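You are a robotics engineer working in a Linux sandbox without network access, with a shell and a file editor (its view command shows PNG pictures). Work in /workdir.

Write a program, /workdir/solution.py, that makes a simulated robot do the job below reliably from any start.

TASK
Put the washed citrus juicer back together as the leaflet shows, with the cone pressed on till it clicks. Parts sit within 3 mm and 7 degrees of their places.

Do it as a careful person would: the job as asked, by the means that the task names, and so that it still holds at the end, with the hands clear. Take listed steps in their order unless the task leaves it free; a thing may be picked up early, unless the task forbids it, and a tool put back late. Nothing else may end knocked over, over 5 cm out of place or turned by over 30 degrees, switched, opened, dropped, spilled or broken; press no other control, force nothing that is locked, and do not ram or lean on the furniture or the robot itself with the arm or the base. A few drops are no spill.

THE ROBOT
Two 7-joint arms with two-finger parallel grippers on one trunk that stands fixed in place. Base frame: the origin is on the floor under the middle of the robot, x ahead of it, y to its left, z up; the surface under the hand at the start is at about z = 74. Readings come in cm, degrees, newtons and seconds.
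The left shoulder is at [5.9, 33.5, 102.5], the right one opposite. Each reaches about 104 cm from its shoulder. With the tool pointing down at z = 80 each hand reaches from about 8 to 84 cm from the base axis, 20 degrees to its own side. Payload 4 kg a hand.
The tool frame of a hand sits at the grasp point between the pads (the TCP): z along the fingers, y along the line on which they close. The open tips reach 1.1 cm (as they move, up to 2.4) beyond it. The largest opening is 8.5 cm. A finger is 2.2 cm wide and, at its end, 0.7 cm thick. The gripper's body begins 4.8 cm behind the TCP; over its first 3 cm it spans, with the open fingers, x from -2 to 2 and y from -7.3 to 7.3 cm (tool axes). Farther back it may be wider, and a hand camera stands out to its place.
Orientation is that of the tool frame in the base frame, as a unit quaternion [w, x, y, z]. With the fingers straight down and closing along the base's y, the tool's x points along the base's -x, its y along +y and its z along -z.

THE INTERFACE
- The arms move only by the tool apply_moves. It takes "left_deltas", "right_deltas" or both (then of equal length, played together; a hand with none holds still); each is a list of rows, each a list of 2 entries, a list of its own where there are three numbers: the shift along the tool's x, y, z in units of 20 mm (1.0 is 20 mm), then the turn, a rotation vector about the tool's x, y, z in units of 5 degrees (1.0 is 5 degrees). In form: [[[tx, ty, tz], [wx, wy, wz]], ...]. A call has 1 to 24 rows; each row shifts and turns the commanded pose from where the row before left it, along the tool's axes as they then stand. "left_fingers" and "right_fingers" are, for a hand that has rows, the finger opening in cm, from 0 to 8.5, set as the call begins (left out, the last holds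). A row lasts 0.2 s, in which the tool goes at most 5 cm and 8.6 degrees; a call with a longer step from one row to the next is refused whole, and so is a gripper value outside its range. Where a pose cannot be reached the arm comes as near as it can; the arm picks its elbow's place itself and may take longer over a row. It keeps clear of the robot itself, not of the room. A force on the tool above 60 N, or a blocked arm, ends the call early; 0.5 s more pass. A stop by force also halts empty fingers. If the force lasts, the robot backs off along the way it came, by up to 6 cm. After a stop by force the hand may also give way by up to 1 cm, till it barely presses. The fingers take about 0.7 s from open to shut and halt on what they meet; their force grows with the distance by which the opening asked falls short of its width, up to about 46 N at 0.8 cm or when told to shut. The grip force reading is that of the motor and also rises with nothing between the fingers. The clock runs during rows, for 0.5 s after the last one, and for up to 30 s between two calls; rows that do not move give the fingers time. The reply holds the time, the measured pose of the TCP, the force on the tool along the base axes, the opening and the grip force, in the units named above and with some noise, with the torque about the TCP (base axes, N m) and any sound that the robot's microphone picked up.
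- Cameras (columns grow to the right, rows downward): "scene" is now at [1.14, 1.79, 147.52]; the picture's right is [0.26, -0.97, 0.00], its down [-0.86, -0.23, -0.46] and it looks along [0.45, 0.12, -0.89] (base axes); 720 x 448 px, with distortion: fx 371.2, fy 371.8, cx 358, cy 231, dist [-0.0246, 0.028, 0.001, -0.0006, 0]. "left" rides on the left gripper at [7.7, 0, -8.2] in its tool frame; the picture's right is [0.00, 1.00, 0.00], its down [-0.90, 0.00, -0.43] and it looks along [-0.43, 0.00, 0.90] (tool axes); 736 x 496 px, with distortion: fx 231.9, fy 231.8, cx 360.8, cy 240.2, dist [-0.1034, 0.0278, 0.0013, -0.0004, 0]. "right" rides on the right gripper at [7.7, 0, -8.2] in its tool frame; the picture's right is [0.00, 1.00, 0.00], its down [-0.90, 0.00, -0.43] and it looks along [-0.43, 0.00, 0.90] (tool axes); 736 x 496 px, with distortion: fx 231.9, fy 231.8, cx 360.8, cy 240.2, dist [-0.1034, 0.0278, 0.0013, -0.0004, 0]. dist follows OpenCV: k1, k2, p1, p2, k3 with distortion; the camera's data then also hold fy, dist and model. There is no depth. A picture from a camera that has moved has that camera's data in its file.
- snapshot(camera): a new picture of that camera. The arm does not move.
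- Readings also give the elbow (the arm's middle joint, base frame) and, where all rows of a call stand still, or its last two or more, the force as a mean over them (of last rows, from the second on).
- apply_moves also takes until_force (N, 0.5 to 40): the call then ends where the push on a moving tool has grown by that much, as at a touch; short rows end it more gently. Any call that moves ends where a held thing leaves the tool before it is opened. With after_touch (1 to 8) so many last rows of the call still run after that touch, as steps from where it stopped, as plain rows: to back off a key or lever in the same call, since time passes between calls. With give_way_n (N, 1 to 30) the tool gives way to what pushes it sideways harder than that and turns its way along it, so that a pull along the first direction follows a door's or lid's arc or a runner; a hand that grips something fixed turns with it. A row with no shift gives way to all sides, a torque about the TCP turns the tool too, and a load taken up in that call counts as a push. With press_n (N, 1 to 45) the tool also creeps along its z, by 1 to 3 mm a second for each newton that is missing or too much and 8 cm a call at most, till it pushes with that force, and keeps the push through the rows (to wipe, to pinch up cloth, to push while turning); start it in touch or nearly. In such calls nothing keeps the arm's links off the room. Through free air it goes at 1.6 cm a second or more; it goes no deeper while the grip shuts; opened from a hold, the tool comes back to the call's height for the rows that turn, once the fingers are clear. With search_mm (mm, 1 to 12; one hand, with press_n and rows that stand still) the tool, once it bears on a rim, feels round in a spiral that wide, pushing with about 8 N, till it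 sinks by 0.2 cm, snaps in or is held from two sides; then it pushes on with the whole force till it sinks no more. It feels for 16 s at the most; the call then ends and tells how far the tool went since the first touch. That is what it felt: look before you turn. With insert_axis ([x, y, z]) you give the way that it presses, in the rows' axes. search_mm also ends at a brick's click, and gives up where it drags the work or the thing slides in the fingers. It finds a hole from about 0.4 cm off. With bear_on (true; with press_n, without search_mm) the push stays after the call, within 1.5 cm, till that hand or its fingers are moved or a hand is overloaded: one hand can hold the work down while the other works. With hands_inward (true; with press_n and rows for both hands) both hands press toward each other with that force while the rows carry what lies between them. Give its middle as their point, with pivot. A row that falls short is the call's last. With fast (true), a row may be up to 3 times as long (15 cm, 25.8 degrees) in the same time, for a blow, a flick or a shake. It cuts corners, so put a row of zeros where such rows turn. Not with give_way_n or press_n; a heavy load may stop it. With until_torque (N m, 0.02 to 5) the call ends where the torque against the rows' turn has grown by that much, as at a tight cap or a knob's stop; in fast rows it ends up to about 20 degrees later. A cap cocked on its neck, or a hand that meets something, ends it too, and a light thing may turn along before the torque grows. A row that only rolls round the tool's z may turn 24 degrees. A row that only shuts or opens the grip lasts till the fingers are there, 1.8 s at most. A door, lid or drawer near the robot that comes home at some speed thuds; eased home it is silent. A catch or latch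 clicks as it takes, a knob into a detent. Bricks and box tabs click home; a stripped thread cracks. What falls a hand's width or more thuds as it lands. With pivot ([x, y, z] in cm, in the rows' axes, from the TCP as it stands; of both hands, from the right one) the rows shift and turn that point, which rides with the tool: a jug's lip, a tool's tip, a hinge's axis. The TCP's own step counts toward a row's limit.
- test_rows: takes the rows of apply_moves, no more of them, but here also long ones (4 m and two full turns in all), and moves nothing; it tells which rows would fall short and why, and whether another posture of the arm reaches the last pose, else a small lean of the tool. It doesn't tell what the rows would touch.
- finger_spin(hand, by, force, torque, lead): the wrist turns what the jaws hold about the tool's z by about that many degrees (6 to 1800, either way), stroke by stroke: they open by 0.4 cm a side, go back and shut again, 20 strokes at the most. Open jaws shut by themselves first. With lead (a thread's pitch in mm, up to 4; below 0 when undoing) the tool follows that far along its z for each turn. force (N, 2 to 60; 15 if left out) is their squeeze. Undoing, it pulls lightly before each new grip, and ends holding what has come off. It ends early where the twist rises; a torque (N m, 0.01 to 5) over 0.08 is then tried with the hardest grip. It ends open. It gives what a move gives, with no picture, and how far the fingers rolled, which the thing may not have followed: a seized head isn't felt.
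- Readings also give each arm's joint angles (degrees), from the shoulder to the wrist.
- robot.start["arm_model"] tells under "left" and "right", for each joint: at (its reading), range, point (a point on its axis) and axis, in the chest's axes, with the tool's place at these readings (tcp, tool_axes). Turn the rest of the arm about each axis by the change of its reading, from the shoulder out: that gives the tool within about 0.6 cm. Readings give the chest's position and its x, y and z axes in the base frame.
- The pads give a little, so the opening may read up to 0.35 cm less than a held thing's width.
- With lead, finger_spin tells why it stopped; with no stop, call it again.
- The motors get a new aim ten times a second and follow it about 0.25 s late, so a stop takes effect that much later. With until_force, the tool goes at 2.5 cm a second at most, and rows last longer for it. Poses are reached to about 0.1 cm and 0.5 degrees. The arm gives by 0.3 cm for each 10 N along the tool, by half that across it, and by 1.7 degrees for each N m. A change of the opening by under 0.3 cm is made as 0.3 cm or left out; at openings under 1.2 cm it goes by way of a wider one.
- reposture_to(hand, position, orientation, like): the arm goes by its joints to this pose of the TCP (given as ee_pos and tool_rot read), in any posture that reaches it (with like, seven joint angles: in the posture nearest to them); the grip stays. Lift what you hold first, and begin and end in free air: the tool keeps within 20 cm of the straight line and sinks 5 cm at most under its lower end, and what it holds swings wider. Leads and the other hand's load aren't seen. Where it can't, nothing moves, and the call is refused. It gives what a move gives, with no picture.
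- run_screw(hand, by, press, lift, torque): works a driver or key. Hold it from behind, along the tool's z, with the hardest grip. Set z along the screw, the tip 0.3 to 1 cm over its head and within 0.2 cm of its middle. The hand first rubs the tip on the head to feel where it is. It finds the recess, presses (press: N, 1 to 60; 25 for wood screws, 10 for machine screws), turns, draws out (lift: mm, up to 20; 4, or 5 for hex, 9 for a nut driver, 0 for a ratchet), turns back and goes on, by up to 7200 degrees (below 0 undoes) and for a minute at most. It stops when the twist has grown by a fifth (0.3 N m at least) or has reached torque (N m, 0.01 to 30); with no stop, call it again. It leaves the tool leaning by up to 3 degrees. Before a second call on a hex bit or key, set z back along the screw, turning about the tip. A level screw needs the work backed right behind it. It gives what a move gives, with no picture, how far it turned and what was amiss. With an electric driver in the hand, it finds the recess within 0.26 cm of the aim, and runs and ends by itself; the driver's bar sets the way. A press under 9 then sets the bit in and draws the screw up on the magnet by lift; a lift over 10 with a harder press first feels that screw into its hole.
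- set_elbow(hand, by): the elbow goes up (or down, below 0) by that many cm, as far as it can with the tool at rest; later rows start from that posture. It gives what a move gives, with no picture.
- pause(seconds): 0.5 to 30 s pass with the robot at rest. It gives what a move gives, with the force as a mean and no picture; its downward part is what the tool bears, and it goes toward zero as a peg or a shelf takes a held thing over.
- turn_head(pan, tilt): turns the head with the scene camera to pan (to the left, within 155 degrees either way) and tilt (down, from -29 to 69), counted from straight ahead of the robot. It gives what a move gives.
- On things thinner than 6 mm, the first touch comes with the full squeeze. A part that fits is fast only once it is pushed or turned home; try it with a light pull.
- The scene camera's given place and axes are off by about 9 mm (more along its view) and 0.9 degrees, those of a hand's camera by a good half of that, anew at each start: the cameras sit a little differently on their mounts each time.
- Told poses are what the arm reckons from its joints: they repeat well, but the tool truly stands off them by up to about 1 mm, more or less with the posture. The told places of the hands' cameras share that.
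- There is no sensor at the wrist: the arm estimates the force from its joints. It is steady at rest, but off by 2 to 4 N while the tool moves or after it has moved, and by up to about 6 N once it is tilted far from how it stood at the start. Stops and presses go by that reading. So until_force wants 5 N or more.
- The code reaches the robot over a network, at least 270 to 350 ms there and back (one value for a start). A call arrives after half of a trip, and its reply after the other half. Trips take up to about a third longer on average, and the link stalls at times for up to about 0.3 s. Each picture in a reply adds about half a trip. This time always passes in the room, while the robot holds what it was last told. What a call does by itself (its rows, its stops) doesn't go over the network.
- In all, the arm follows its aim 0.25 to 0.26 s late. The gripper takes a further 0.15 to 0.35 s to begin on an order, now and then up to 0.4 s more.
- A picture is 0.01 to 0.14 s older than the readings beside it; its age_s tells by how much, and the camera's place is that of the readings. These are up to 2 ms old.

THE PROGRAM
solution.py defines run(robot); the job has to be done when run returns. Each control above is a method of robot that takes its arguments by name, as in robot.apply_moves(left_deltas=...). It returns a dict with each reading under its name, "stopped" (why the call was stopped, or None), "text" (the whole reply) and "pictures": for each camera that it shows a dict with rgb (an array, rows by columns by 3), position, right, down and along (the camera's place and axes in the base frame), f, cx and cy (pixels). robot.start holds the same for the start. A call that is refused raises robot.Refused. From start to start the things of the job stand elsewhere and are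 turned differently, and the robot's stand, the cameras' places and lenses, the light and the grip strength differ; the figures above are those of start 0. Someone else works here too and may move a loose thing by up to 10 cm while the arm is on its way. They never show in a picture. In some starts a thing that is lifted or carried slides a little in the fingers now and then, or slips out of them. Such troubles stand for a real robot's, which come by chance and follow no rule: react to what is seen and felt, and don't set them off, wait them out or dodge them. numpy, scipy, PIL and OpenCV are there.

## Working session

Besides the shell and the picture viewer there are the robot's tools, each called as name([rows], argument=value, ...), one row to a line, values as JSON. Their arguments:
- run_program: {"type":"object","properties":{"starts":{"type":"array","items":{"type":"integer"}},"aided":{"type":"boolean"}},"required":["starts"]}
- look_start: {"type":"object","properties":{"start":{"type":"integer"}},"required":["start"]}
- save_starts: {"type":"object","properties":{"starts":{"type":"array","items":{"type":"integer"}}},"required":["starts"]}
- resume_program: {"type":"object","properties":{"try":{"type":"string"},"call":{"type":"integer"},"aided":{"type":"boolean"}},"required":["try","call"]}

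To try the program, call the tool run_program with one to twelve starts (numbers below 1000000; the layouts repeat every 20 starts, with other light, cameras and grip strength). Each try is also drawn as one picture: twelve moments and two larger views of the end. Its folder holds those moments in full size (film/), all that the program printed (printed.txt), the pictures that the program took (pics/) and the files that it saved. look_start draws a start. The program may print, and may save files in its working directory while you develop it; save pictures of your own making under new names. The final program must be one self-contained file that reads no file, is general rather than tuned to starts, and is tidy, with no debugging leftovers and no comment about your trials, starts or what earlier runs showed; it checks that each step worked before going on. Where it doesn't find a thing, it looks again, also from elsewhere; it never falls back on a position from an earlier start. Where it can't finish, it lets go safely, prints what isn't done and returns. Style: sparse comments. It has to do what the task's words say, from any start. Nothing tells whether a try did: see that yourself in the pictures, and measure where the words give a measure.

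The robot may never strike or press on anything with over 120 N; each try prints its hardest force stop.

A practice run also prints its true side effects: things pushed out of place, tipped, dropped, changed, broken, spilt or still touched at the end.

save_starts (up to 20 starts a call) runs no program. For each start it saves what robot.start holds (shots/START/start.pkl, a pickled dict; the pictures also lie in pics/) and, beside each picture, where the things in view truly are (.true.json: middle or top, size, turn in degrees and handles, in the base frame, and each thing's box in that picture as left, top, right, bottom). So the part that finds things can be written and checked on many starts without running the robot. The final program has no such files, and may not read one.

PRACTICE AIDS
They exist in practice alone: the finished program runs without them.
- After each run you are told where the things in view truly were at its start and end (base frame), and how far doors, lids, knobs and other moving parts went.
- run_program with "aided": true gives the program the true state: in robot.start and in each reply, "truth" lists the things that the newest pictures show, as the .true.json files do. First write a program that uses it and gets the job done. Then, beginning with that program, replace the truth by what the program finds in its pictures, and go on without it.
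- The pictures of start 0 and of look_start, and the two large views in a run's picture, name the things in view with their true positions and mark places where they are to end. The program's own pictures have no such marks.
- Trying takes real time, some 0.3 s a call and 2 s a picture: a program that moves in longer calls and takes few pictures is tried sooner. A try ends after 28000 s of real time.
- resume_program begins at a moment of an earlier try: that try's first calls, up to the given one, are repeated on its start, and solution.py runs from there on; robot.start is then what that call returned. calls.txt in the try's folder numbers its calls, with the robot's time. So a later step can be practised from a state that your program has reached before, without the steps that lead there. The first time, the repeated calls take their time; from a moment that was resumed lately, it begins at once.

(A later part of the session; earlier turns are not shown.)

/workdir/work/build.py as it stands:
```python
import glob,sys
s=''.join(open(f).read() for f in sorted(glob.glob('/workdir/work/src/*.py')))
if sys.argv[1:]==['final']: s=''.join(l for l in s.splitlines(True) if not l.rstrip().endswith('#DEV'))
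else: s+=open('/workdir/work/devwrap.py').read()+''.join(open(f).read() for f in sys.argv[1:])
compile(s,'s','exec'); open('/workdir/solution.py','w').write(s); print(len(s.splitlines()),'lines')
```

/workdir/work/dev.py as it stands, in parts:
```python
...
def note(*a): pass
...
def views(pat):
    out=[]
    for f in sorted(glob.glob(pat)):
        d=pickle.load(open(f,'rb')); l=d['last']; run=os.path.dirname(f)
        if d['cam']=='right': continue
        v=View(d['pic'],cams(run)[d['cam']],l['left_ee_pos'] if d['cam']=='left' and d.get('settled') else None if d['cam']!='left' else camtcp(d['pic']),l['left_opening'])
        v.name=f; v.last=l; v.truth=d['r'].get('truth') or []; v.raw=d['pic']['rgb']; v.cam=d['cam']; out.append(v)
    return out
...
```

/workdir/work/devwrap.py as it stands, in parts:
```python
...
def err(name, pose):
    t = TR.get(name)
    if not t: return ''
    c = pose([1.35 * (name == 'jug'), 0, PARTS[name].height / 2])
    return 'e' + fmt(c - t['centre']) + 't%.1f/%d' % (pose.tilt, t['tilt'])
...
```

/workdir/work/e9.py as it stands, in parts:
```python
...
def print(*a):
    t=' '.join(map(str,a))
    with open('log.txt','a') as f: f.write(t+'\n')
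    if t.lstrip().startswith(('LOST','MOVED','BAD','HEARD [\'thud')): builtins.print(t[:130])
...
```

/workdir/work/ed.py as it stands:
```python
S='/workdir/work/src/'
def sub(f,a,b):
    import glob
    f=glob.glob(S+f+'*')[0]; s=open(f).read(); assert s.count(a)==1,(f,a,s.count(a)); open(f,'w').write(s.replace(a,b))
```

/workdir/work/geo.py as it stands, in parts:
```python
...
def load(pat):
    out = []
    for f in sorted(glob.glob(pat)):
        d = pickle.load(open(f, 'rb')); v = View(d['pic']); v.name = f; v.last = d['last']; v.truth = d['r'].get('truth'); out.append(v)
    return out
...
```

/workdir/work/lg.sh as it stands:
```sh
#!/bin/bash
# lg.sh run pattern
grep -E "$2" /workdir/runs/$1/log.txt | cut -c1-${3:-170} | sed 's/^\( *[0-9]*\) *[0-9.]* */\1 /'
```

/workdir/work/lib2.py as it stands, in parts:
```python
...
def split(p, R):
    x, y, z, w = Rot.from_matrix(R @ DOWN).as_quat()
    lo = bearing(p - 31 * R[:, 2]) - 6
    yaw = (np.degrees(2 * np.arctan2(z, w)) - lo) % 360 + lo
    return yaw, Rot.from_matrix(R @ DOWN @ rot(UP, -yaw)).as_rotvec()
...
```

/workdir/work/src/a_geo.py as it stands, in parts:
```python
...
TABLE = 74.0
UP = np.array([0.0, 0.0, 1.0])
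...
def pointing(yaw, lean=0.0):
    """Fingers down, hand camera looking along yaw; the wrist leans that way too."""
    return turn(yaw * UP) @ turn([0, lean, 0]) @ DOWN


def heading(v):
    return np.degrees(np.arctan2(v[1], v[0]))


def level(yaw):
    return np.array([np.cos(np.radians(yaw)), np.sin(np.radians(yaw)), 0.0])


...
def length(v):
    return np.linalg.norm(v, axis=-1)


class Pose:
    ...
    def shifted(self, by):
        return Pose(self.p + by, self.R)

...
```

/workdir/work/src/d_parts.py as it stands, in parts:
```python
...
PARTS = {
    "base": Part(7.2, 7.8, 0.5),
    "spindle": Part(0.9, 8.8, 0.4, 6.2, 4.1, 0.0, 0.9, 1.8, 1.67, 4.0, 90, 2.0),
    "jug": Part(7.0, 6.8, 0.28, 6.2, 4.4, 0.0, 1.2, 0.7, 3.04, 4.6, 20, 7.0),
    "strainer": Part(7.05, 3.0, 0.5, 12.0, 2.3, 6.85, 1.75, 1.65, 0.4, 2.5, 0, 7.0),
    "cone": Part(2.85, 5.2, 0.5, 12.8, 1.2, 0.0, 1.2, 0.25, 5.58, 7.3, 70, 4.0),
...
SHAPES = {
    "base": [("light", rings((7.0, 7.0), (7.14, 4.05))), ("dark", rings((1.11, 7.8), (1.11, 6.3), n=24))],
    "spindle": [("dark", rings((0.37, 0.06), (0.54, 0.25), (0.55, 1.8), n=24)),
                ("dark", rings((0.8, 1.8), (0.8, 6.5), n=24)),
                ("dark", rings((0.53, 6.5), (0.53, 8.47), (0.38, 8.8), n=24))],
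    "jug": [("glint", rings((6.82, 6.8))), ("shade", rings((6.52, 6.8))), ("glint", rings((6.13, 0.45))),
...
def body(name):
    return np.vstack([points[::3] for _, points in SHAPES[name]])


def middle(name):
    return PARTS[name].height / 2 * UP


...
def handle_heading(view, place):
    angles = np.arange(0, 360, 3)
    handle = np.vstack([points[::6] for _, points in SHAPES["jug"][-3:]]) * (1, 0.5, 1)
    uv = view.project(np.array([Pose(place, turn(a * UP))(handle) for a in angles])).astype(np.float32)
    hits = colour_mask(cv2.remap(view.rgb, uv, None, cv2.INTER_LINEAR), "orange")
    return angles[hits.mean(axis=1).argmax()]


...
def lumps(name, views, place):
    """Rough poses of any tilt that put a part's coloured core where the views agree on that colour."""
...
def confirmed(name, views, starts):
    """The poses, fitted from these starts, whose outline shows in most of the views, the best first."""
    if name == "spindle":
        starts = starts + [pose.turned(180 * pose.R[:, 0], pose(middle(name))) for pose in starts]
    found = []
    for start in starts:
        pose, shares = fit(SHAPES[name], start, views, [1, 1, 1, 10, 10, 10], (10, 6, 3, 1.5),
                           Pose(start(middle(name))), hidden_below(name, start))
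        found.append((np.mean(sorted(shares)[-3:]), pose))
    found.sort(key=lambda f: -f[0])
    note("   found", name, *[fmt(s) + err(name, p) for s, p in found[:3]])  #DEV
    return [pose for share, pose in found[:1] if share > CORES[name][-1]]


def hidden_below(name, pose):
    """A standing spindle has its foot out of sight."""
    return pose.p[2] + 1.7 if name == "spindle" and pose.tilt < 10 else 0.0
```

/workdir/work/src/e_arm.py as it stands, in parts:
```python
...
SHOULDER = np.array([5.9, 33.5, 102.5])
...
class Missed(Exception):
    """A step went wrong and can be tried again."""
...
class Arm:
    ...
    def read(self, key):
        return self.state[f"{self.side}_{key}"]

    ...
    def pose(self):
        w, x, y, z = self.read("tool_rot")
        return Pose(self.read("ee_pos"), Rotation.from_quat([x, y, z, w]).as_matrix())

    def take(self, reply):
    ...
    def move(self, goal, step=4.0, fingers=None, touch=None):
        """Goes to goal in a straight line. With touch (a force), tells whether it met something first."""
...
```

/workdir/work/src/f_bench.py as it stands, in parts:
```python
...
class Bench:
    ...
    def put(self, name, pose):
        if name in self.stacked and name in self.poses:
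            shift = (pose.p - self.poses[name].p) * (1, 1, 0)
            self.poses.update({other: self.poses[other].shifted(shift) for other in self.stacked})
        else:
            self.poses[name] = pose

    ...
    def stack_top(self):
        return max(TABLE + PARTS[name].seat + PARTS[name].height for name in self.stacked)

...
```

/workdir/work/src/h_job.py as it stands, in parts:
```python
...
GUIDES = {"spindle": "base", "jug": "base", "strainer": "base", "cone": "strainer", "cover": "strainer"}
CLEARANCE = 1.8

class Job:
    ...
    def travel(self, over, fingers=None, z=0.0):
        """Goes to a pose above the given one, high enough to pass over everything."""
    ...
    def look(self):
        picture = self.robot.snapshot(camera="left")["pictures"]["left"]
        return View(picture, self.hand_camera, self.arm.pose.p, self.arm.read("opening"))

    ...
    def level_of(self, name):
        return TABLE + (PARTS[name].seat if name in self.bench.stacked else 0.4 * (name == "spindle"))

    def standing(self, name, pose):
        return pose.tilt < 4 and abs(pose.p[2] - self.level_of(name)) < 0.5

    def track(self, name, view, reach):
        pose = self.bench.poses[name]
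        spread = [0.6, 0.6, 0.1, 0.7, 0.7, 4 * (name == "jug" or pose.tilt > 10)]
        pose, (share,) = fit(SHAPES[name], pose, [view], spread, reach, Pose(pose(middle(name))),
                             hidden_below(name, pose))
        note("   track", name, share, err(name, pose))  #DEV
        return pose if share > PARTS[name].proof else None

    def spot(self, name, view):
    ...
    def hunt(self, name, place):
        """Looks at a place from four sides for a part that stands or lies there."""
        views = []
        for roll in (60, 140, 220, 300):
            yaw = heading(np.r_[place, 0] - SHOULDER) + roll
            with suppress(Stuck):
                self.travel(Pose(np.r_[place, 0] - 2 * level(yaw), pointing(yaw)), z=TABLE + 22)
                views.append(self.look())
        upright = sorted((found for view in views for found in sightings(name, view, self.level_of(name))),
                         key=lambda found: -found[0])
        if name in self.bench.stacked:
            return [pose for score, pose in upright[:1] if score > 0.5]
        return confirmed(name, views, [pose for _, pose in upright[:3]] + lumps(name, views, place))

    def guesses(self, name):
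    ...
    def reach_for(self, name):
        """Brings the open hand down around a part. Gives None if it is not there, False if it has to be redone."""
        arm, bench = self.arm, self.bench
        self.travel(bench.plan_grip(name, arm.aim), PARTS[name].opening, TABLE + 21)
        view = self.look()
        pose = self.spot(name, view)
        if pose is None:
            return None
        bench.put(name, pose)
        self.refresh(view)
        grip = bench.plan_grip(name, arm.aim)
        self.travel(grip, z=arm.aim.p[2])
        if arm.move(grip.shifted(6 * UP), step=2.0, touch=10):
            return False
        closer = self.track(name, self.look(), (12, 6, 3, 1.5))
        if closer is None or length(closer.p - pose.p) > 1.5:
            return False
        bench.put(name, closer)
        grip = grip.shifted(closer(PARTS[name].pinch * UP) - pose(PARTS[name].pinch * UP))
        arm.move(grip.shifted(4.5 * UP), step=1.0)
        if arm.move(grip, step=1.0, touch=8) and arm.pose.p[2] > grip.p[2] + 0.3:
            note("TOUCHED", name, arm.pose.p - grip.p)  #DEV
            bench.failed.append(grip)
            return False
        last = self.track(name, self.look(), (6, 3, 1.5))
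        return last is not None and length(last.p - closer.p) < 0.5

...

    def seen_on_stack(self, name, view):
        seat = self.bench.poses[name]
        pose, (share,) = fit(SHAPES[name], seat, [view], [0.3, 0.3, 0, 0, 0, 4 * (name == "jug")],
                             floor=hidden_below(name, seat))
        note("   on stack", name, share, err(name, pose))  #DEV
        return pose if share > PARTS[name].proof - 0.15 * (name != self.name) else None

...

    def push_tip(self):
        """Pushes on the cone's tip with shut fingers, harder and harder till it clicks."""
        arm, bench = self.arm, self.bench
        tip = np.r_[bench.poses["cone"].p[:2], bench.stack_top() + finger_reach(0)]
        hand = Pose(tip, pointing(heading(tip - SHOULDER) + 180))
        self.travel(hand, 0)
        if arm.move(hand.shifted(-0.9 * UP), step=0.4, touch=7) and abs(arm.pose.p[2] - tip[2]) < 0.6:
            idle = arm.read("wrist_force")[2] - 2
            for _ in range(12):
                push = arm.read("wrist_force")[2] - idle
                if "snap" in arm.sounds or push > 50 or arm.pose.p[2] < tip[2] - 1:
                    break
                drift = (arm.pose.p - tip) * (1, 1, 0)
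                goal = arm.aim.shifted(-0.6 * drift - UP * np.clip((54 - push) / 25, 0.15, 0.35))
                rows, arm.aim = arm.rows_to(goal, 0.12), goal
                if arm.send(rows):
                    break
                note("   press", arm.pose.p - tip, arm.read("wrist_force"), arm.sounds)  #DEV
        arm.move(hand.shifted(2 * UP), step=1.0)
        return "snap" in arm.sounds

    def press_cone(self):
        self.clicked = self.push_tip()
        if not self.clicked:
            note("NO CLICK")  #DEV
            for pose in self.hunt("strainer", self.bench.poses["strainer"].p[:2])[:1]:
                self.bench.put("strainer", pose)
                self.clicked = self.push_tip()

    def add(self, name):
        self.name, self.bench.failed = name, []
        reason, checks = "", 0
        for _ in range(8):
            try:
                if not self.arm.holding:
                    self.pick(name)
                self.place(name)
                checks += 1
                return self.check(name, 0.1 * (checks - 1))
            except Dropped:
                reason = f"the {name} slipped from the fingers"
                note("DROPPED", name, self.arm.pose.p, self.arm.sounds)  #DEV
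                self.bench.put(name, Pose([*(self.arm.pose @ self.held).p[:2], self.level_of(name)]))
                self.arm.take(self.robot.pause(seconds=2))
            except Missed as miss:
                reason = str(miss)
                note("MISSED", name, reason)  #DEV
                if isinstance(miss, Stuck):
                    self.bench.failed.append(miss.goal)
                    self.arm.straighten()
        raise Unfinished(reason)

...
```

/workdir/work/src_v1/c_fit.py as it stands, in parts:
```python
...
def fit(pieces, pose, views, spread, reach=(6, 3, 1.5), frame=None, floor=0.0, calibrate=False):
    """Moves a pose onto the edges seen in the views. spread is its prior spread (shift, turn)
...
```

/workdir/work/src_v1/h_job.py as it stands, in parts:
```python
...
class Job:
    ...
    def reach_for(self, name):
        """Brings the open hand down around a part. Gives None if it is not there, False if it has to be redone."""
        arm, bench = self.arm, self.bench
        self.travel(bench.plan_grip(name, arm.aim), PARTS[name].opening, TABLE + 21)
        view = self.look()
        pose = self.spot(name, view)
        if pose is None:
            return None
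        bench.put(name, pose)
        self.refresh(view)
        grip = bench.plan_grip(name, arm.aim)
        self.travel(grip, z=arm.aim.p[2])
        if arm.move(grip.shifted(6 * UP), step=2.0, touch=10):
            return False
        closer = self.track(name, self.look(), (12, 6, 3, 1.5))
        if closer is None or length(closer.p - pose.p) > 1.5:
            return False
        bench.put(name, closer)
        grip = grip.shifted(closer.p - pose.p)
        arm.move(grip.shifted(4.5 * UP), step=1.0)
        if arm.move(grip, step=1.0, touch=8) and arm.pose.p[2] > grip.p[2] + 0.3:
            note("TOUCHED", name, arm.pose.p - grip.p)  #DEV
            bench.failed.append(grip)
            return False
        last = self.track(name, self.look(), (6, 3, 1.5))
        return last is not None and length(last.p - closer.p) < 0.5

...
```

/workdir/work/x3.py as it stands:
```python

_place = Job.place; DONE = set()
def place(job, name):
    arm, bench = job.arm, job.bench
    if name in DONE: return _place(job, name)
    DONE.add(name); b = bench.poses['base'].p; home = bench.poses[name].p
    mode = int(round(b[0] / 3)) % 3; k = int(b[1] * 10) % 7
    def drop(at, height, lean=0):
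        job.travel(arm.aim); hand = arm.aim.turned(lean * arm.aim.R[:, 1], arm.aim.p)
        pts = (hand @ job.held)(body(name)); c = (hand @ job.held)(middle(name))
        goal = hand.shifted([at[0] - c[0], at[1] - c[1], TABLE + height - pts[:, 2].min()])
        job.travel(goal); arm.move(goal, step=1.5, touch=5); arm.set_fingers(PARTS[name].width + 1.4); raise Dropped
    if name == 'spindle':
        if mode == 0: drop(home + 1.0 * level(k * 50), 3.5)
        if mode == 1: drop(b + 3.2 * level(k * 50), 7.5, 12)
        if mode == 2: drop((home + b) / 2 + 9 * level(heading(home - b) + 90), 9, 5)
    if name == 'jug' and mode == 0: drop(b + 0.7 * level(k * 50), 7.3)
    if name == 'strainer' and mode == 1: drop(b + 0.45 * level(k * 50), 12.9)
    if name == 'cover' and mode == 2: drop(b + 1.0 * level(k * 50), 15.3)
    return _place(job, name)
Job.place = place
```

run_program(starts=[44,46,42,59,47,50], aided=true)

```text
start 44: the program ran to its end; ended at 475 s after 235 calls; force stops 0; side effects: none; picture: runs/019_start44/film.png
truly, at the start (base frame, cm): juicer motor base middle [35.5, 10.9, 77.9], turned -76.0 degrees; drive spindle middle [29.3, 29.4, 78.8], turned -87.0 degrees; juice jug middle [34.0, -9.0, 77.4], turned 90.0 degrees; pulp strainer middle [51.1, 30.9, 75.5], turned -28.0 degrees; dust cover middle [53.7, -13.1, 77.8], turned 95.0 degrees; reamer cone middle [27.9, 46.2, 76.6], turned 39.0 degrees; spindle holder middle [29.3, 29.4, 75.0], turned -87.0 degrees; ice pack middle [34.5, -41.5, 75.1], turned -90.0 degrees; leaflet middle [73.7, 13.8, 87.3], turned -89.0 degrees
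truly, at the end (base frame, cm): juicer motor base middle [35.4, 11.0, 77.9], turned -77.0 degrees; juice jug middle [35.2, 9.6, 83.6], turned -95.0 degrees; pulp strainer middle [35.2, 11.0, 87.5], turned -28.0 degrees; dust cover middle [35.2, 10.9, 91.2], turned 95.0 degrees; reamer cone middle [35.4, 11.0, 89.3], turned 39.0 degrees; dressing pot middle [35.5, -51.0, 76.0], turned -90.0 degrees; short divider middle [47.3, -50.0, 77.4], turned -90.0 degrees; ice pack middle [34.5, -41.5, 75.1], turned -90.0 degrees; spindle holder middle [29.2, 29.4, 75.0], turned -87.0 degrees; long divider middle [51.4, -50.0, 77.4], turned -90.0 degrees; peg rack middle [49.5, -50.0, 75.5], turned -90.0 degrees; lunch box middle [44.5, -70.5, 77.0], turned -90.0 degrees
DROPPED spindle [28.63 28.95 82.78] 
HUNT spindle
DROPPED jug [35.54 11.50 92.29] 
HUNT jug
SEARCH jug
DROPPED strainer [44.79 28.53 84.63] 
DROPPED strainer [44.77 28.61 85.04] 
CHECK cover 0.29 True

start 46: the program ran to its end; ended at 391 s after 198 calls; force stops 0; side effects: none; picture: runs/019_start46/film.png
truly, at the start (base frame, cm): juicer motor base middle [49.2, 11.5, 77.9], turned -180.0 degrees; drive spindle middle [28.4, 17.5, 78.8], turned -76.0 degrees; juice jug middle [28.3, -17.7, 77.4], turned -87.0 degrees; pulp strainer middle [44.1, 32.3, 75.5], turned 160.0 degrees; dust cover middle [47.1, -12.6, 77.8], turned 26.0 degrees; reamer cone middle [26.7, 32.7, 76.6], turned 57.0 degrees; spindle holder middle [28.4, 17.5, 75.0], turned -76.0 degrees; ice pack middle [34.5, -46.5, 75.1], turned -90.0 degrees; short divider middle [47.3, -55.0, 77.4], turned -90.0 degrees; leaflet middle [71.6, -2.7, 87.3], turned -88.0 degrees; long divider middle [51.4, -55.0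, 77.4], turned -90.0 degrees; peg rack middle [49.5, -55.0, 75.5], turned -90.0 degrees; dressing pot middle [35.5, -56.0, 76.0], turned -90.0 degrees
truly, at the end (base frame, cm): juicer motor base middle [49.2, 11.5, 77.9], turned -180.0 degrees; drive spindle middle [49.3, 11.5, 84.6], turned 0.0 degrees; juice jug middle [49.3, 10.0, 83.6], turned -90.0 degrees; pulp strainer middle [49.2, 11.4, 87.5], turned 155.0 degrees; dust cover middle [49.3, 11.5, 91.2], turned 26.0 degrees; reamer cone middle [49.3, 11.5, 89.3], turned 57.0 degrees; ice pack middle [34.5, -46.5, 75.1], turned -90.0 degrees; dressing pot middle [35.5, -56.0, 76.0], turned -90.0 degrees; short divider middle [47.3, -55.0, 77.4], turned -90.0 degrees; long divider middle [51.4, -55.0, 77.4], turned -90.0 degrees; spindle holder middle [28.4, 17.5, 75.0], turned -76.0 degrees; peg rack middle [49.5, -55.0, 75.5], turned -90.0 degrees; lunch box middle [44.5, -75.5, 77.0], turned -90.0 degrees
DROPPED spindle [48.87 14.42 86.55] 
AGAIN spindle
HUNT spindle
DROPPED strainer [46.75 5.46 90.93] 
HUNT strainer

start 42: the program ran to its end; ended at 452 s after 219 calls; force stops 0; side effects: none; picture: runs/019_start42/film.png
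truly, at the start (base frame, cm): juicer motor base middle [51.0, 19.6, 77.9], turned -79.0 degrees; drive spindle middle [26.2, 29.0, 78.8], turned -117.0 degrees; juice jug middle [32.8, -10.7, 77.4], turned 168.0 degrees; pulp strainer middle [57.9, 40.4, 75.5], turned 3.0 degrees; dust cover middle [52.6, -7.0, 77.8], turned -180.0 degrees; reamer cone middle [34.1, 43.1, 76.6], turned -108.0 degrees; leaflet middle [72.6, 8.2, 87.3], turned -90.0 degrees; spindle holder middle [26.2, 29.0, 75.0], turned -117.0 degrees; ice pack middle [34.5, -36.5, 75.1], turned -90.0 degrees; long divider middle [51.4, -45.0, 77.4], turned -90.0 degrees; short divider middle [47.3, -45.0, 77.4], turned -90.0 degrees; peg rack middle [49.5, -45.0, 75.5], turned -90.0 degrees
truly, at the end (base frame, cm): juicer motor base middle [51.0, 19.6, 77.9], turned -79.0 degrees; drive spindle middle [51.0, 19.6, 84.6], turned -19.0 degrees; juice jug middle [50.9, 18.1, 83.6], turned -94.0 degrees; pulp strainer middle [50.9, 19.6, 87.5], turned -9.0 degrees; dust cover middle [51.0, 19.6, 91.2], turned 156.0 degrees; reamer cone middle [51.0, 19.6, 89.3], turned -110.0 degrees; dressing pot middle [35.5, -46.0, 76.0], turned -90.0 degrees; short divider middle [47.3, -45.0, 77.4], turned -90.0 degrees; long divider middle [51.4, -45.0, 77.4], turned -90.0 degrees; ice pack middle [34.5, -36.5, 75.1], turned -90.0 degrees; spindle holder middle [26.2, 29.0, 75.0], turned -117.0 degrees; peg rack middle [49.5, -45.0, 75.5], turned -90.0 degrees; lunch box middle [44.5, -65.5, 77.0], turned -90.0 degrees
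DROPPED spindle [35.55 15.81 87.97] 
HUNT spindle
DROPPED jug [37.96 -2.82 96.10] thud
DROPPED cover [51.96 19.70 97.39] snap
HUNT cover
SEARCH cover

start 59: the program ran to its end; ended at 139 s after 58 calls; force stops 0; side effects: none; picture: runs/019_start59/film.png
truly, at the start (base frame, cm): juicer motor base middle [45.2, 9.1, 77.9], turned 87.0 degrees; drive spindle middle [30.6, 19.7, 78.8], turned -60.0 degrees; juice jug middle [28.4, -3.5, 77.4], turned -88.0 degrees; pulp strainer middle [54.6, 43.9, 75.5], turned 178.0 degrees; dust cover middle [45.8, -9.7, 77.8], turned -22.0 degrees; reamer cone middle [41.8, 30.1, 76.6], turned -37.0 degrees; leaflet middle [75.2, 10.2, 87.3], turned -92.0 degrees; spindle holder middle [30.6, 19.7, 75.0], turned -60.0 degrees; ice pack middle [34.5, -41.5, 75.1], turned -90.0 degrees; long divider middle [51.4, -50.0, 77.4], turned -90.0 degrees; short divider middle [47.3, -50.0, 77.4], turned -90.0 degrees; peg rack middle [49.5, -50.0, 75.5], turned -90.0 degrees; dressing pot middle [35.5, -51.0, 76.0], turned -90.0 degrees
truly, at the end (base frame, cm): juicer motor base middle [45.2, 9.1, 77.9], turned 87.0 degrees; drive spindle middle [31.0, 18.4, 80.4], turned -62.0 degrees; juice jug middle [28.4, -3.5, 77.4], turned -88.0 degrees; pulp strainer middle [54.6, 43.9, 75.5], turned 178.0 degrees; dust cover middle [45.8, -9.7, 77.8], turned -22.0 degrees; reamer cone middle [41.8, 30.1, 76.6], turned -37.0 degrees; dressing pot middle [35.5, -51.0, 76.0], turned -90.0 degrees; short divider middle [47.3, -50.0, 77.4], turned -90.0 degrees; ice pack middle [34.5, -41.5, 75.1], turned -90.0 degrees; spindle holder middle [30.5, 19.6, 75.0], turned -60.0 degrees; long divider middle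 [51.4, -50.0, 77.4], turned -90.0 degrees; peg rack middle [49.5, -50.0, 75.5], turned -90.0 degrees; lunch box middle [44.5, -70.5, 77.0], turned -90.0 degrees
DROPPED spindle [31.20 18.57 82.63] 
AGAIN spindle
AGAIN spindle
TOUCHED spindle [0.09 -0.28 0.63]
AGAIN spindle
HUNT spindle
Stopped: the spindle lies so that the hand cannot take it.
Not in place: spindle, jug, strainer, cone, cover.
The cone was not heard to click.

start 47: the program ran to its end; ended at 386 s after 196 calls; force stops 0; side effects: none; picture: runs/019_start47/film.png
truly, at the start (base frame, cm): juicer motor base middle [47.2, 14.6, 77.9], turned 9.0 degrees; drive spindle middle [27.3, 16.1, 78.8], turned -63.0 degrees; juice jug middle [32.4, -14.2, 77.4], turned 104.0 degrees; pulp strainer middle [43.0, 38.7, 75.5], turned 9.0 degrees; dust cover middle [55.4, -8.0, 77.8], turned -92.0 degrees; reamer cone middle [26.4, 43.2, 76.6], turned 124.0 degrees; leaflet middle [74.6, 21.9, 87.3], turned -89.0 degrees; spindle holder middle [27.3, 16.1, 75.0], turned -63.0 degrees; ice pack middle [34.5, -41.5, 75.1], turned -90.0 degrees; long divider middle [51.4, -50.0, 77.4], turned -90.0 degrees; short divider middle [47.3, -50.0, 77.4], turned -90.0 degrees; peg rack middle [49.5, -50.0, 75.5], turned -90.0 degrees; dressing pot middle [35.5, -51.0, 76.0], turned -90.0 degrees
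truly, at the end (base frame, cm): juicer motor base middle [47.2, 14.7, 77.9], turned 10.0 degrees; drive spindle middle [47.2, 14.7, 84.6], turned -170.0 degrees; juice jug middle [47.1, 13.3, 83.6], turned -95.0 degrees; pulp strainer middle [47.2, 14.7, 87.5], turned -2.0 degrees; dust cover middle [47.3, 14.7, 91.2], turned -92.0 degrees; reamer cone middle [47.2, 14.7, 89.3], turned 124.0 degrees; dressing pot middle [35.5, -51.0, 76.0], turned -90.0 degrees; short divider middle [47.3, -50.0, 77.4], turned -90.0 degrees; ice pack middle [34.5, -41.5, 75.1], turned -90.0 degrees; long divider middle [51.4, -50.0, 77.4], turned -90.0 degrees; spindle holder middle [27.3, 16.1, 75.0], turned -63.0 degrees; peg rack middle [49.5, -50.0, 75.5], turned -90.0 degrees; lunch box middle [44.5, -70.5, 77.0], turned -90.0 degrees
DROPPED spindle [48.62 11.77 86.74] 
HUNT spindle
DROPPED strainer [46.46 7.88 91.11] 
HUNT strainer

start 50: the program ran to its end; ended at 356 s after 145 calls; force stops 0; side effects: none; picture: runs/019_start50/film.png
truly, at the start (base frame, cm): juicer motor base middle [52.0, 20.0, 77.9], turned -113.0 degrees; drive spindle middle [37.0, 24.3, 78.8], turned -58.0 degrees; juice jug middle [36.8, -2.6, 77.4], turned -111.0 degrees; pulp strainer middle [54.5, 39.3, 75.5], turned 173.0 degrees; dust cover middle [57.9, -10.1, 77.8], turned -90.0 degrees; reamer cone middle [31.7, 34.8, 76.6], turned 51.0 degrees; spindle holder middle [37.0, 24.3, 75.0], turned -58.0 degrees; leaflet middle [79.0, 13.3, 87.3], turned -98.0 degrees; ice pack middle [39.5, -41.5, 75.1], turned -90.0 degrees; short divider middle [52.3, -50.0, 77.4], turned -90.0 degrees; dish cloth middle [53.9, 80.1, 91.5], its own corners [[69.4, 64.2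, 91.5], [69.7, 94.5, 91.5], [39.3, 95.3, 91.5], [39.1, 65.1, 91.5]], 100% lying open; long divider middle [56.4, -50.0, 77.4], turned -90.0 degrees
truly, at the end (base frame, cm): juicer motor base middle [52.0, 20.0, 77.9], turned -113.0 degrees; drive spindle middle [29.2, 18.7, 74.9], turned 134.0 degrees; juice jug middle [36.8, -2.6, 77.4], turned -111.0 degrees; pulp strainer middle [54.5, 39.3, 75.5], turned 173.0 degrees; dust cover middle [57.9, -10.1, 77.8], turned -90.0 degrees; reamer cone middle [31.7, 34.8, 76.6], turned 51.0 degrees; dressing pot middle [40.5, -51.0, 76.0], turned -90.0 degrees; spindle holder middle [37.0, 24.3, 75.0], turned -58.0 degrees; ice pack middle [39.5, -41.5, 75.1], turned -90.0 degrees; short divider middle [52.3, -50.0, 77.4], turned -90.0 degrees; long divider middle [56.4, -50.0, 77.4], turned -90.0 degrees; peg rack middle [54.5, -50.0, 75.5], turned -90.0 degrees; lunch box middle [49.5, -70.5, 77.0], turned -90.0 degrees
DROPPED spindle [42.30 13.67 88.22] thud
HUNT spindle
AGAIN spindle
TOUCHED spindle [0.21 -0.09 0.36]
AGAIN spindle
TOUCHED spindle [0.03 0.08 0.45]
AGAIN spindle
SEARCH spindle
TOUCHED spindle [0.00 0.13 0.33]
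AGAIN spindle
TOUCHED spindle [-0.03 0.02 0.37]
AGAIN spindle
TOUCHED spindle [0.01 -0.03 0.43]
AGAIN spindle
AGAIN spindle
AGAIN spindle
Stopped: the spindle was not found.
Not in place: spindle, jug, strainer, cone, cover.
The cone was not heard to click.
```

```bash
cd /workdir; echo == 59; sed -n '/DROPPED/,$p' runs/019_start59/log.txt | cut -c1-130 | sed 's/^\( *[0-9]*\) *[0-9.]* */\1 /'; echo == 50;  sed -n '/DROPPED/,$p' runs/019_start50/log.txt | grep -v "spot [jcs][uot]" | cut -c1-130 | sed 's/^\( *[0-9]*\) *[0-9.]* */\1 /' | head -60
```

```text
== 59
  8 DROPPED spindle [31.20 18.57 82.63] 
  8 plan spindle 0.30 [-30.49 35.48 44.75 180.40] lean 10.00
  9 spot spindle 0.67 e[-0.27 0.01 -1.60]t0.0/1
  9 spot jug 0.59 e[-0.04 0.00 0.00]t0.0/0
  9 spot cone 0.92 e[0.01 0.02 0.00]t0.0/0
  9 plan spindle 0.32 [-31.08 35.38 44.70 180.90] lean 10.00
 10 track spindle 0.36 e[-0.45 0.30 -1.54]t0.3/0
 10 AGAIN spindle
 10 plan spindle 0.32 [-31.08 35.38 44.70 180.90] lean 10.00
 11 spot spindle 0.53 e[-0.50 0.22 -1.60]t0.0/0
 11 spot jug 0.73 e[-0.08 -0.03 0.00]t0.0/0
 11 spot cone 0.88 e[0.00 0.01 0.00]t0.0/0
 11 plan spindle 0.39 [-30.98 35.09 44.54 180.81] lean 10.00
 12 track spindle 0.40 e[-0.66 0.39 -1.55]t0.8/0
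 12 AGAIN spindle
 12 plan spindle 0.39 [-30.98 35.09 44.54 180.81] lean 10.00
 13 spot spindle 0.41 e[-0.69 0.45 -1.60]t0.0/0
 13 spot jug 0.56 e[-0.07 -0.03 0.00]t0.0/0
 13 spot cone 0.89 e[0.01 0.01 0.00]t0.0/0
 13 plan spindle 0.48 [-30.81 34.80 44.40 180.67] lean 10.00
 14 track spindle 0.49 e[-0.90 0.50 -1.55]t0.9/0
 14 TOUCHED spindle [0.09 -0.28 0.63]
 14 AGAIN spindle
 14 HUNT spindle
 18 found spindle 0.89e[-0.01 -0.08 -0.12]t179.7/0 0.86e[-0.01 -0.07 -0.09]t0.2/0 0.46e[-14.18 2.82 -6.44]t84.3/0
 18 end cpu 23.09 calls 58.00
== 50
  8 DROPPED spindle [42.30 13.67 88.22] thud
  8 plan spindle 0.14 [-28.26 42.24 39.43 248.26] lean 0.00
  9 HUNT spindle
 13 found spindle 0.88e[0.10 0.01 -0.14]t91.2/90 0.88e[0.08 0.01 -0.16]t90.6/90 0.76e[0.07 -0.01 -0.15]t88.5/90
 13 plan spindle 8.44 [-71.04 33.58 52.36 148.40] lean 41.88
 14 track spindle 0.66 e[0.19 -0.03 -0.15]t91.4/90
 14 plan spindle 7.96 [-70.76 33.89 52.71 148.46] lean 42.02
 15 track spindle 0.59 e[0.28 0.08 -0.27]t91.7/90
 16 track spindle 0.39 e[0.49 0.34 -0.24]t91.5/90
 16 AGAIN spindle
 16 plan spindle 8.36 [-71.20 33.49 52.22 148.94] lean 42.30
 17 track spindle 0.66 e[0.22 -0.01 -0.26]t91.8/90
 17 plan spindle 8.02 [-70.92 34.02 52.90 149.02] lean 42.44
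 18 track spindle 0.66 e[0.33 0.19 -0.36]t92.2/90
 18 TOUCHED spindle [0.21 -0.09 0.36]
 18 AGAIN spindle
 18 plan spindle 10.80 [-71.34 33.55 52.40 149.63] lean 42.80
 19 track spindle 0.69 e[0.28 0.05 -0.35]t92.4/90
 19 plan spindle 10.57 [-71.19 34.08 53.10 149.69] lean 43.00
 20 track spindle 0.64 e[0.39 0.18 -0.41]t92.8/90
 20 TOUCHED spindle [0.03 0.08 0.45]
 20 AGAIN spindle
 20 SEARCH spindle
 25 found spindle 0.82e[0.05 0.03 -0.12]t92.1/90 0.73e[0.01 0.01 -0.16]t87.8/90 0.36e[0.03 -1.10 1.59]t145.6/90
 25 plan spindle 12.55 [-71.65 33.73 52.97 148.92] lean 42.72
 26 track spindle 0.83 e[0.23 -0.03 -0.14]t92.3/90
 26 plan spindle 12.21 [-71.40 34.01 53.27 148.94] lean 42.94
 27 track spindle 0.52 e[0.33 0.11 -0.27]t92.4/90
 27 TOUCHED spindle [0.00 0.13 0.33]
 27 AGAIN spindle
 27 plan spindle 14.60 [-55.27 31.66 40.36 122.99] lean 23.81
 28 track spindle 0.75 e[0.25 0.04 -0.27]t92.5/90
 28 plan spindle 14.11 [-55.25 32.00 40.94 123.88] lean 23.91
 29 track spindle 0.66 e[0.23 0.15 -0.32]t92.9/90
 29 TOUCHED spindle [-0.03 0.02 0.37]
 29 AGAIN spindle
 29 plan spindle 16.53 [-71.77 33.92 53.27 150.00] lean 43.56
 30 track spindle 0.60 e[0.25 -0.00 -0.33]t93.1/90
 30 plan spindle 16.29 [-55.89 31.96 41.00 124.88] lean 24.43
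 31 track spindle 0.69 e[0.27 0.16 -0.39]t93.5/90
 31 TOUCHED spindle [0.01 -0.03 0.43]
 31 AGAIN spindle
 35 found spindle 0.94e[0.13 0.03 -0.03]t90.2/90 0.83e[0.21 0.12 -0.00]t89.1/90 0.29e[23.22 0.46 5.59]t46.0/90
 35 plan spindle 17.93 [-72.33 30.94 48.75 157.11] lean 40.22
 36 track spindle 0.78 e[0.19 -0.04 -0.04]t90.5/90
 36 plan spindle 17.48 [-72.44 31.09 49.00 157.31] lean 40.50
 37 track spindle 0.51 e[0.18 -0.02 -0.10]t90.8/90
 38 track spindle 0.38 e[0.13 -0.06 0.01]t90.6/90
 38 AGAIN spindle
 38 plan spindle 17.91 [-73.03 30.80 48.80 157.90] lean 40.82
 39 track spindle 0.79 e[0.18 -0.06 -0.12]t91.0/90
 39 plan spindle 17.15 [-72.80 31.30 49.42 158.00] lean 41.06
 40 track spindle 0.62 e[0.23 0.01 -0.22]t91.4/90
 41 track spindle 0.36 e[0.16 0.04 -0.05]t91.1/90
 41 AGAIN spindle
 41 plan spindle 17.59 [-73.24 31.00 49.13 158.69] lean 41.38
 42 track spindle 0.74 e[0.31 0.02 -0.25]t91.6/90
 42 plan spindle 17.25 [-73.06 31.22 49.40 158.80] lean 41.58
 43 track spindle 0.59 e[0.31 0.13 -0.34]t92.1/90
 44 track spindle 0.41 e[0.71 0.52 -0.30]t92.0/90
```

```bash
cd /workdir; echo == 44; sed -n '/DROPPED jug/,$p' runs/019_start44/log.txt | grep -E "found|HUNT|SEARCH|check|CHECK|on stack|sink|held|  stack|spot jug" | cut -c1-150 | sed 's/^\( *[0-9]*\) *[0-9.]* */\1 /'; echo == 42;  sed -n '/DROPPED cover/,$p' runs/019_start42/log.txt | cut -c1-150 | sed 's/^\( *[0-9]*\) *[0-9.]* */\1 /' | head -60
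```

```text
== 44
 22 HUNT jug
 26 found jug 0.42e[0.20 0.02 -0.68]t5.7/0 0.31e[-0.69 -0.26 1.54]t10.9/0 0.25e[-0.94 1.26 -3.30]t34.9/0
 26 SEARCH jug
 31 found jug 0.27e[15.47 9.32 -4.16]t30.9/0 0.25e[19.08 17.07 5.47]t33.3/0 0.25e[-1.10 0.50 -0.39]t14.3/0
 35 found jug 0.54e[0.11 0.03 -0.07]t0.9/0 0.33e[2.26 0.44 0.03]t7.0/0 0.29e[-1.47 0.48 2.67]t27.7/0
 39 held jug 0.66 e[0.02 -0.06 -0.04]t2.9/3 0.66 e[0.03 -0.06 -0.04]t3.0/3 prior e[0.04 -0.08 0.32]t0.2/3
 39 stack base 1.00 e[0.09 0.08 -0.00]t0.0/0 shift [0.00 0.20 -0.00]
 39 sink True 0.04 [-0.06 -0.01] [-0.20 1.60 -0.20]
 40 on stack jug 0.57 e[0.06 0.05 0.00]t0.0/0
 40 on stack spindle 0.67 e[0.08 0.02 0.00]t0.0/0
 40 check jug 0.08 True
 50 held strainer 0.93 e[0.07 -0.03 -0.03]t0.2/1 0.94 e[0.07 -0.03 -0.03]t0.2/1 prior e[0.14 0.02 0.06]t0.2/1
 50 stack base 0.66 e[0.05 0.04 -0.01]t0.0/0 shift [-0.03 0.02 -0.01]
 50 sink True 0.18 [0.04 0.00] [-0.50 1.00 0.60]
 51 on stack strainer 0.62 e[0.12 -0.05 0.00]t0.0/0
 51 on stack spindle 0.51 e[0.06 0.02 0.00]t0.0/0
 51 check strainer 0.08 True
 55 held cone 0.70 e[-0.01 -0.07 0.02]t0.5/0 0.78 e[-0.01 -0.07 0.02]t3.1/0 prior e[0.01 -0.03 -0.07]t0.2/0
 55 stack strainer 0.59 e[0.06 -0.05 0.02]t0.0/0 shift [-0.05 -0.00 0.02]
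 55 sink True 0.06 [0.12 -0.00] [-0.10 -1.00 5.00]
 56 on stack cone 0.79 e[0.03 0.01 -0.00]t0.0/0
 60 held cover 0.68 e[-0.01 0.05 0.02]t0.5/0 0.68 e[-0.01 0.05 0.01]t0.6/0 prior e[-0.01 0.07 0.02]t0.4/0
 60 stack strainer 0.98 e[0.04 -0.04 0.00]t0.0/0 shift [-0.25 0.02 0.00]
 60 sink True 0.03 [0.05 -0.09] [-1.50 0.70 3.70]
 61 on stack cover 0.66 e[0.02 0.07 0.05]t0.0/0
 61 on stack cone 0.56 e[0.10 0.01 0.10]t0.0/0
 61 CHECK cover 0.29 True
== 42
 39 DROPPED cover [51.96 19.70 97.39] snap
 39 plan cover 1843.79 [-10.04 63.37 84.18 16.61] lean 30.00
 40 HUNT cover
 44 found cover 0.31e[-2.14 -9.61 -12.58]t5.5/0 0.27e[-0.59 0.38 -1.26]t18.4/0 0.26e[-7.06 6.77 -10.73]t23.8/0
 44 SEARCH cover
 45 plan cover 21.77 [-28.11 64.77 78.78 169.54] lean 20.00
 50 found cover 0.45e[0.10 -0.14 0.16]t4.1/0 0.28e[1.34 -0.12 0.46]t25.8/0 0.27e[1.02 0.99 0.36]t24.8/0
 50 plan cover 0.29 [-15.26 51.47 62.10 302.02] lean 4.15
 51 track cover 0.64 e[0.19 -0.23 -0.03]t4.6/0
 51 plan cover 0.27 [-15.17 51.28 61.42 301.79] lean 4.56
 52 track cover 0.59 e[0.17 -0.33 -0.11]t4.8/0
 53 track cover 0.57 e[0.15 -0.22 -0.02]t4.4/0
 53 shut cover 2.40
 54 held cover 0.43 e[0.15 -0.38 -0.13]t0.8/5 0.66 e[0.04 0.00 0.10]t4.0/5 prior e[0.11 -0.41 -0.17]t0.2/5
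 54 stack strainer 1.00 e[0.08 0.02 0.02]t0.0/0 shift [-0.05 -0.02 0.02]
 54 sink True 0.06 [0.01 -0.03] [0.60 -0.80 0.50]
 55 on stack cover 0.72 e[0.04 -0.06 0.05]t0.0/0
 55 on stack cone 0.52 e[-0.01 0.09 0.10]t0.0/0
 55 check cover 0.15 True
 55 end cpu 40.06 calls 219.00
```

```bash
cd /workdir; cat > work/tl.py <<'E'
import sys,glob,pickle,numpy as np
KEY=dict(base='motor',spindle='drive',jug='juice jug',strainer='strainer',cone='cone',cover='dust cover')
for run in sys.argv[1:]:
  print(run); old=None
  for f in sorted(glob.glob('/workdir/runs/'+run+'/snap*'),key=lambda f:int(f.split('snap_')[1].split('_')[0])):
    T={n:t for t in pickle.load(open(f,'rb'))['r']['truth'] for n,w in KEY.items() if w in t['name']}
    if 'base' not in T: continue
    o='base %s '%T['base']['centre'][:2]
    for n in ('jug','strainer','cone','cover'):
        if n in T:
            c=np.array(T[n]['centre'][:2])-T['base']['centre'][:2]
            if n=='jug': c-=1.35*np.array([np.cos(np.radians(T[n]['yaw'])),np.sin(np.radians(T[n]['yaw']))])
            if np.hypot(*c)<1.5: o+='%s %.2f %.2f t%d | '%(n[:3],*c,T[n]['tilt'])
    if o!=old and ('check' in f or 'line' in f): print(' ',f.split('snap_')[1][:-4],o); old=o
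E
python work/tl.py 019_start44 017_start21 017_start24; work/lg.sh 019_start44 "press"
```

```text
019_start44
  17_line_up base [35.5, 10.9] 
  40_check base [35.5, 10.9] jug -0.00 0.05 t0 | 
  51_check base [35.4, 11.0] jug 0.09 -0.05 t0 | str 0.00 0.00 t0 | 
  56_check base [35.4, 11.0] jug 0.09 -0.05 t0 | str 0.00 0.00 t0 | con 0.00 0.00 t0 | 
  60_line_up base [35.4, 11.0] jug -0.08 -0.06 t0 | str -0.20 0.00 t0 | con 0.00 0.00 t0 | 
  61_check base [35.4, 11.0] jug -0.08 -0.06 t0 | str -0.20 0.00 t0 | con 0.00 0.00 t0 | cov -0.20 -0.10 t0 | 
017_start21
  13_line_up base [54.7, 18.5] 
  15_check base [54.5, 18.6] 
  20_check base [54.5, 18.6] jug 0.10 -0.05 t0 | 
  25_check base [54.5, 18.6] jug 0.10 -0.05 t0 | str 0.10 0.00 t0 | 
  30_check base [54.5, 18.6] jug 0.10 -0.05 t0 | str 0.10 0.00 t0 | con 0.10 0.00 t0 | 
  34_line_up base [54.5, 18.6] jug 0.10 -0.05 t0 | str 0.10 0.00 t0 | con 0.00 0.00 t0 | 
  35_check base [54.5, 18.6] jug 0.10 -0.05 t0 | str 0.30 0.00 t0 | con 0.10 0.00 t0 | cov 0.40 0.00 t0 | 
017_start24
  09_line_up base [35.5, 11.0] 
  15_check base [35.5, 11.0] jug -0.00 -0.05 t0 | 
  25_check base [35.5, 11.0] jug -0.00 -0.05 t0 | str 0.00 -0.10 t0 | 
  30_check base [35.5, 11.0] jug -0.00 -0.05 t0 | str 0.00 -0.10 t0 | con 0.00 -0.10 t0 | 
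  35_check base [35.5, 11.0] jug 0.10 -0.15 t0 | str 0.10 -0.20 t0 | con 0.00 -0.10 t0 | cov 0.20 -0.30 t0 | 
 56 press [0.14 -0.03 0.03] [-2.50 0.20 11.30] 
 56 press [0.17 -0.13 0.02] [-1.70 0.70 19.20] 
 56 press [0.10 -0.09 -0.01] [-1.60 0.90 24.50] 
 56 press [0.13 -0.13 -0.03] [-1.60 0.50 32.20] 
 56 press [0.08 -0.05 -0.13] [-1.20 -0.10 37.30] snap
```

```bash
cd /workdir; cat > /tmp/e6.py <<'E'
exec(open('/workdir/work/ed.py').read())
sub('h','''        pose = self.bench.poses[name]
        spread = [0.6, 0.6, 0.1, 0.7, 0.7, 4 * (name == "jug" or pose.tilt > 10)]
        pose, (share,) = fit(SHAPES[name], pose, [view], spread, reach, Pose(pose(middle(name))),
                             hidden_below(name, pose))
        note("   track", name, share, err(name, pose))  #DEV
        return pose if share > PARTS[name].proof else None
''','''        """Refines a standing part's pose. One view can only confirm that of a stray part."""
        known = self.bench.poses[name]
        spread = [0.6, 0.6, 0.1, 0.7, 0.7, 4 * (name == "jug")]
        pose, (share,) = fit(SHAPES[name], known, [view], spread, reach, floor=hidden_below(name, known))
        note("   track", name, share, err(name, pose))  #DEV
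        if self.standing(name, known):
            return pose if share > PARTS[name].proof else None
        return known if share > 0.75 * PARTS[name].proof and length(pose.p - known.p) < 0.9 else None
''')
sub('h','''        grip = grip.shifted(closer(PARTS[name].pinch * UP) - pose(PARTS[name].pinch * UP))
''','''        grip = grip.shifted(closer.p - pose.p)
''')
sub('h','''        views = []
        for roll in (60, 140, 220, 300):
            yaw = heading(np.r_[place, 0] - SHOULDER) + roll
            with suppress(Stuck):
                self.travel(Pose(np.r_[place, 0] - 2 * level(yaw), pointing(yaw)), z=TABLE + 22)
                views.append(self.look())
''','''        bench, views = self.bench, []
        height = max(TABLE + 22, bench.stack_top() + PARTS[name].height + 6)
        for roll in (60, 140, 220, 300):
            yaw = heading(np.r_[place, 0] - SHOULDER) + roll
            with suppress(Stuck):
                self.travel(Pose(np.r_[place, 0] - 2 * level(yaw), pointing(yaw)), z=height)
                views.append(self.look())
''')
sub('h','''        if name in self.bench.stacked:
            return [pose for score, pose in upright[:1] if score > 0.5]
        return confirmed(name, views, [pose for _, pose in upright[:3]] + lumps(name, views, place))
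''','''        if name in bench.stacked or len(views) < 2:
            return [pose for score, pose in upright[:1] if score > 0.5]
        on_top = [bench.seat(name, handle_heading(view, bench.seat(name).p)).shifted(0.4 * k * UP)
                  for k, view in enumerate(views)]
        return confirmed(name, views, [pose for _, pose in upright[:3]] + on_top + lumps(name, views, place))
''')
sub('d','''        found.append((np.mean(sorted(shares)[-3:]), pose))
''','''        if pose.tilt < 140:
            sunk = max(TABLE - pose(body(name))[:, 2].min(), 0)
            found.append((np.mean(sorted(shares)[-3:]), pose.shifted(sunk * UP)))
''')
sub('h','''                self.bench.put(name, Pose([*(self.arm.pose @ self.held).p[:2], self.level_of(name)]))
                self.arm.take(self.robot.pause(seconds=2))
''','''                self.expect_fallen(name)
''')
sub('h','''    def add(self, name):
''','''    def expect_fallen(self, name):
        """Takes a part that has left the fingers to be right below them, on the table or on the stack."""
        bench, place = self.bench, (self.arm.pose @ self.held).p[:2]
        over_stack = length(place - bench.poses["base"].p[:2]) < PARTS["base"].radius + PARTS[name].radius - 1
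        bench.put(name, Pose([*place, bench.stack_top() if over_stack else self.level_of(name)]))
        self.arm.take(self.robot.pause(seconds=2))

    def add(self, name):
''')
s=open(S+'h_job.py').read()
a=s.index('    def seen_on_stack'); b=s.index('    def push_tip')
s=s[:a]+'''    def seen_on_stack(self, name, view, proof):
        seat = self.bench.poses[name]
        pose, (share,) = fit(SHAPES[name], seat, [view], [0.3, 0.3, 0, 0, 0, 4 * (name == "jug")],
                             floor=hidden_below(name, seat))
        note("   on stack", name, share, err(name, pose))  #DEV
        return pose if share > proof else None

    def off_axis(self, name, pose, view):
        """Notes where a part sits relative to the spindle's axis, and tells how far from it that is."""
        bench = self.bench
        centre = "cone" if "cone" in bench.stacked else "spindle"
        bench.put(centre, self.seen_on_stack(centre, view, 0.3) or pose)
        bench.poses[name] = pose
        note("   off", name, (pose.p - bench.poses[centre].p)[:2])  #DEV
        return length((pose.p - bench.poses[centre].p)[:2])

    def check(self, name, leeway):
        """Looks whether the part that was let go sits in its place."""
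        bench, hand = self.bench, self.arm.aim
        for over in (hand, Pose(hand.p, pointing(heading(hand.p - SHOULDER) + 120))):
            self.travel(over)
            view = self.look()
            if pose := self.seen_on_stack(name, view, PARTS[name].proof):
                break
        else:
            raise Missed(f"the {name} is not seen in its place")
        note("check", name)  #DEV
        if name in PLAY and self.off_axis(name, pose, view) > PLAY[name] + leeway:
            raise Missed(f"the {name} sits off the axis")
        bench.stacked.append(name)
        bench.put(name, pose)

'''+s[b:]
open(S+'h_job.py','w').write(s)
sub('h','CLEARANCE = 1.8','PLAY = {"jug": 0.2, "strainer": 0.2, "cover": 0.3}\nCLEARANCE = 1.8')
sub('h','''                self.clicked = self.push_tip()

''','''                self.clicked = self.push_tip()
        self.arm.move(self.arm.aim.shifted(3 * UP), fingers=PARTS["cover"].opening)
        view = self.look()
        if pose := self.seen_on_stack("strainer", view, 0.3):
            self.off_axis("strainer", pose, view)

''')
E
python /tmp/e6.py; python work/build.py work/x3.py
```

```text
1266 lines
```

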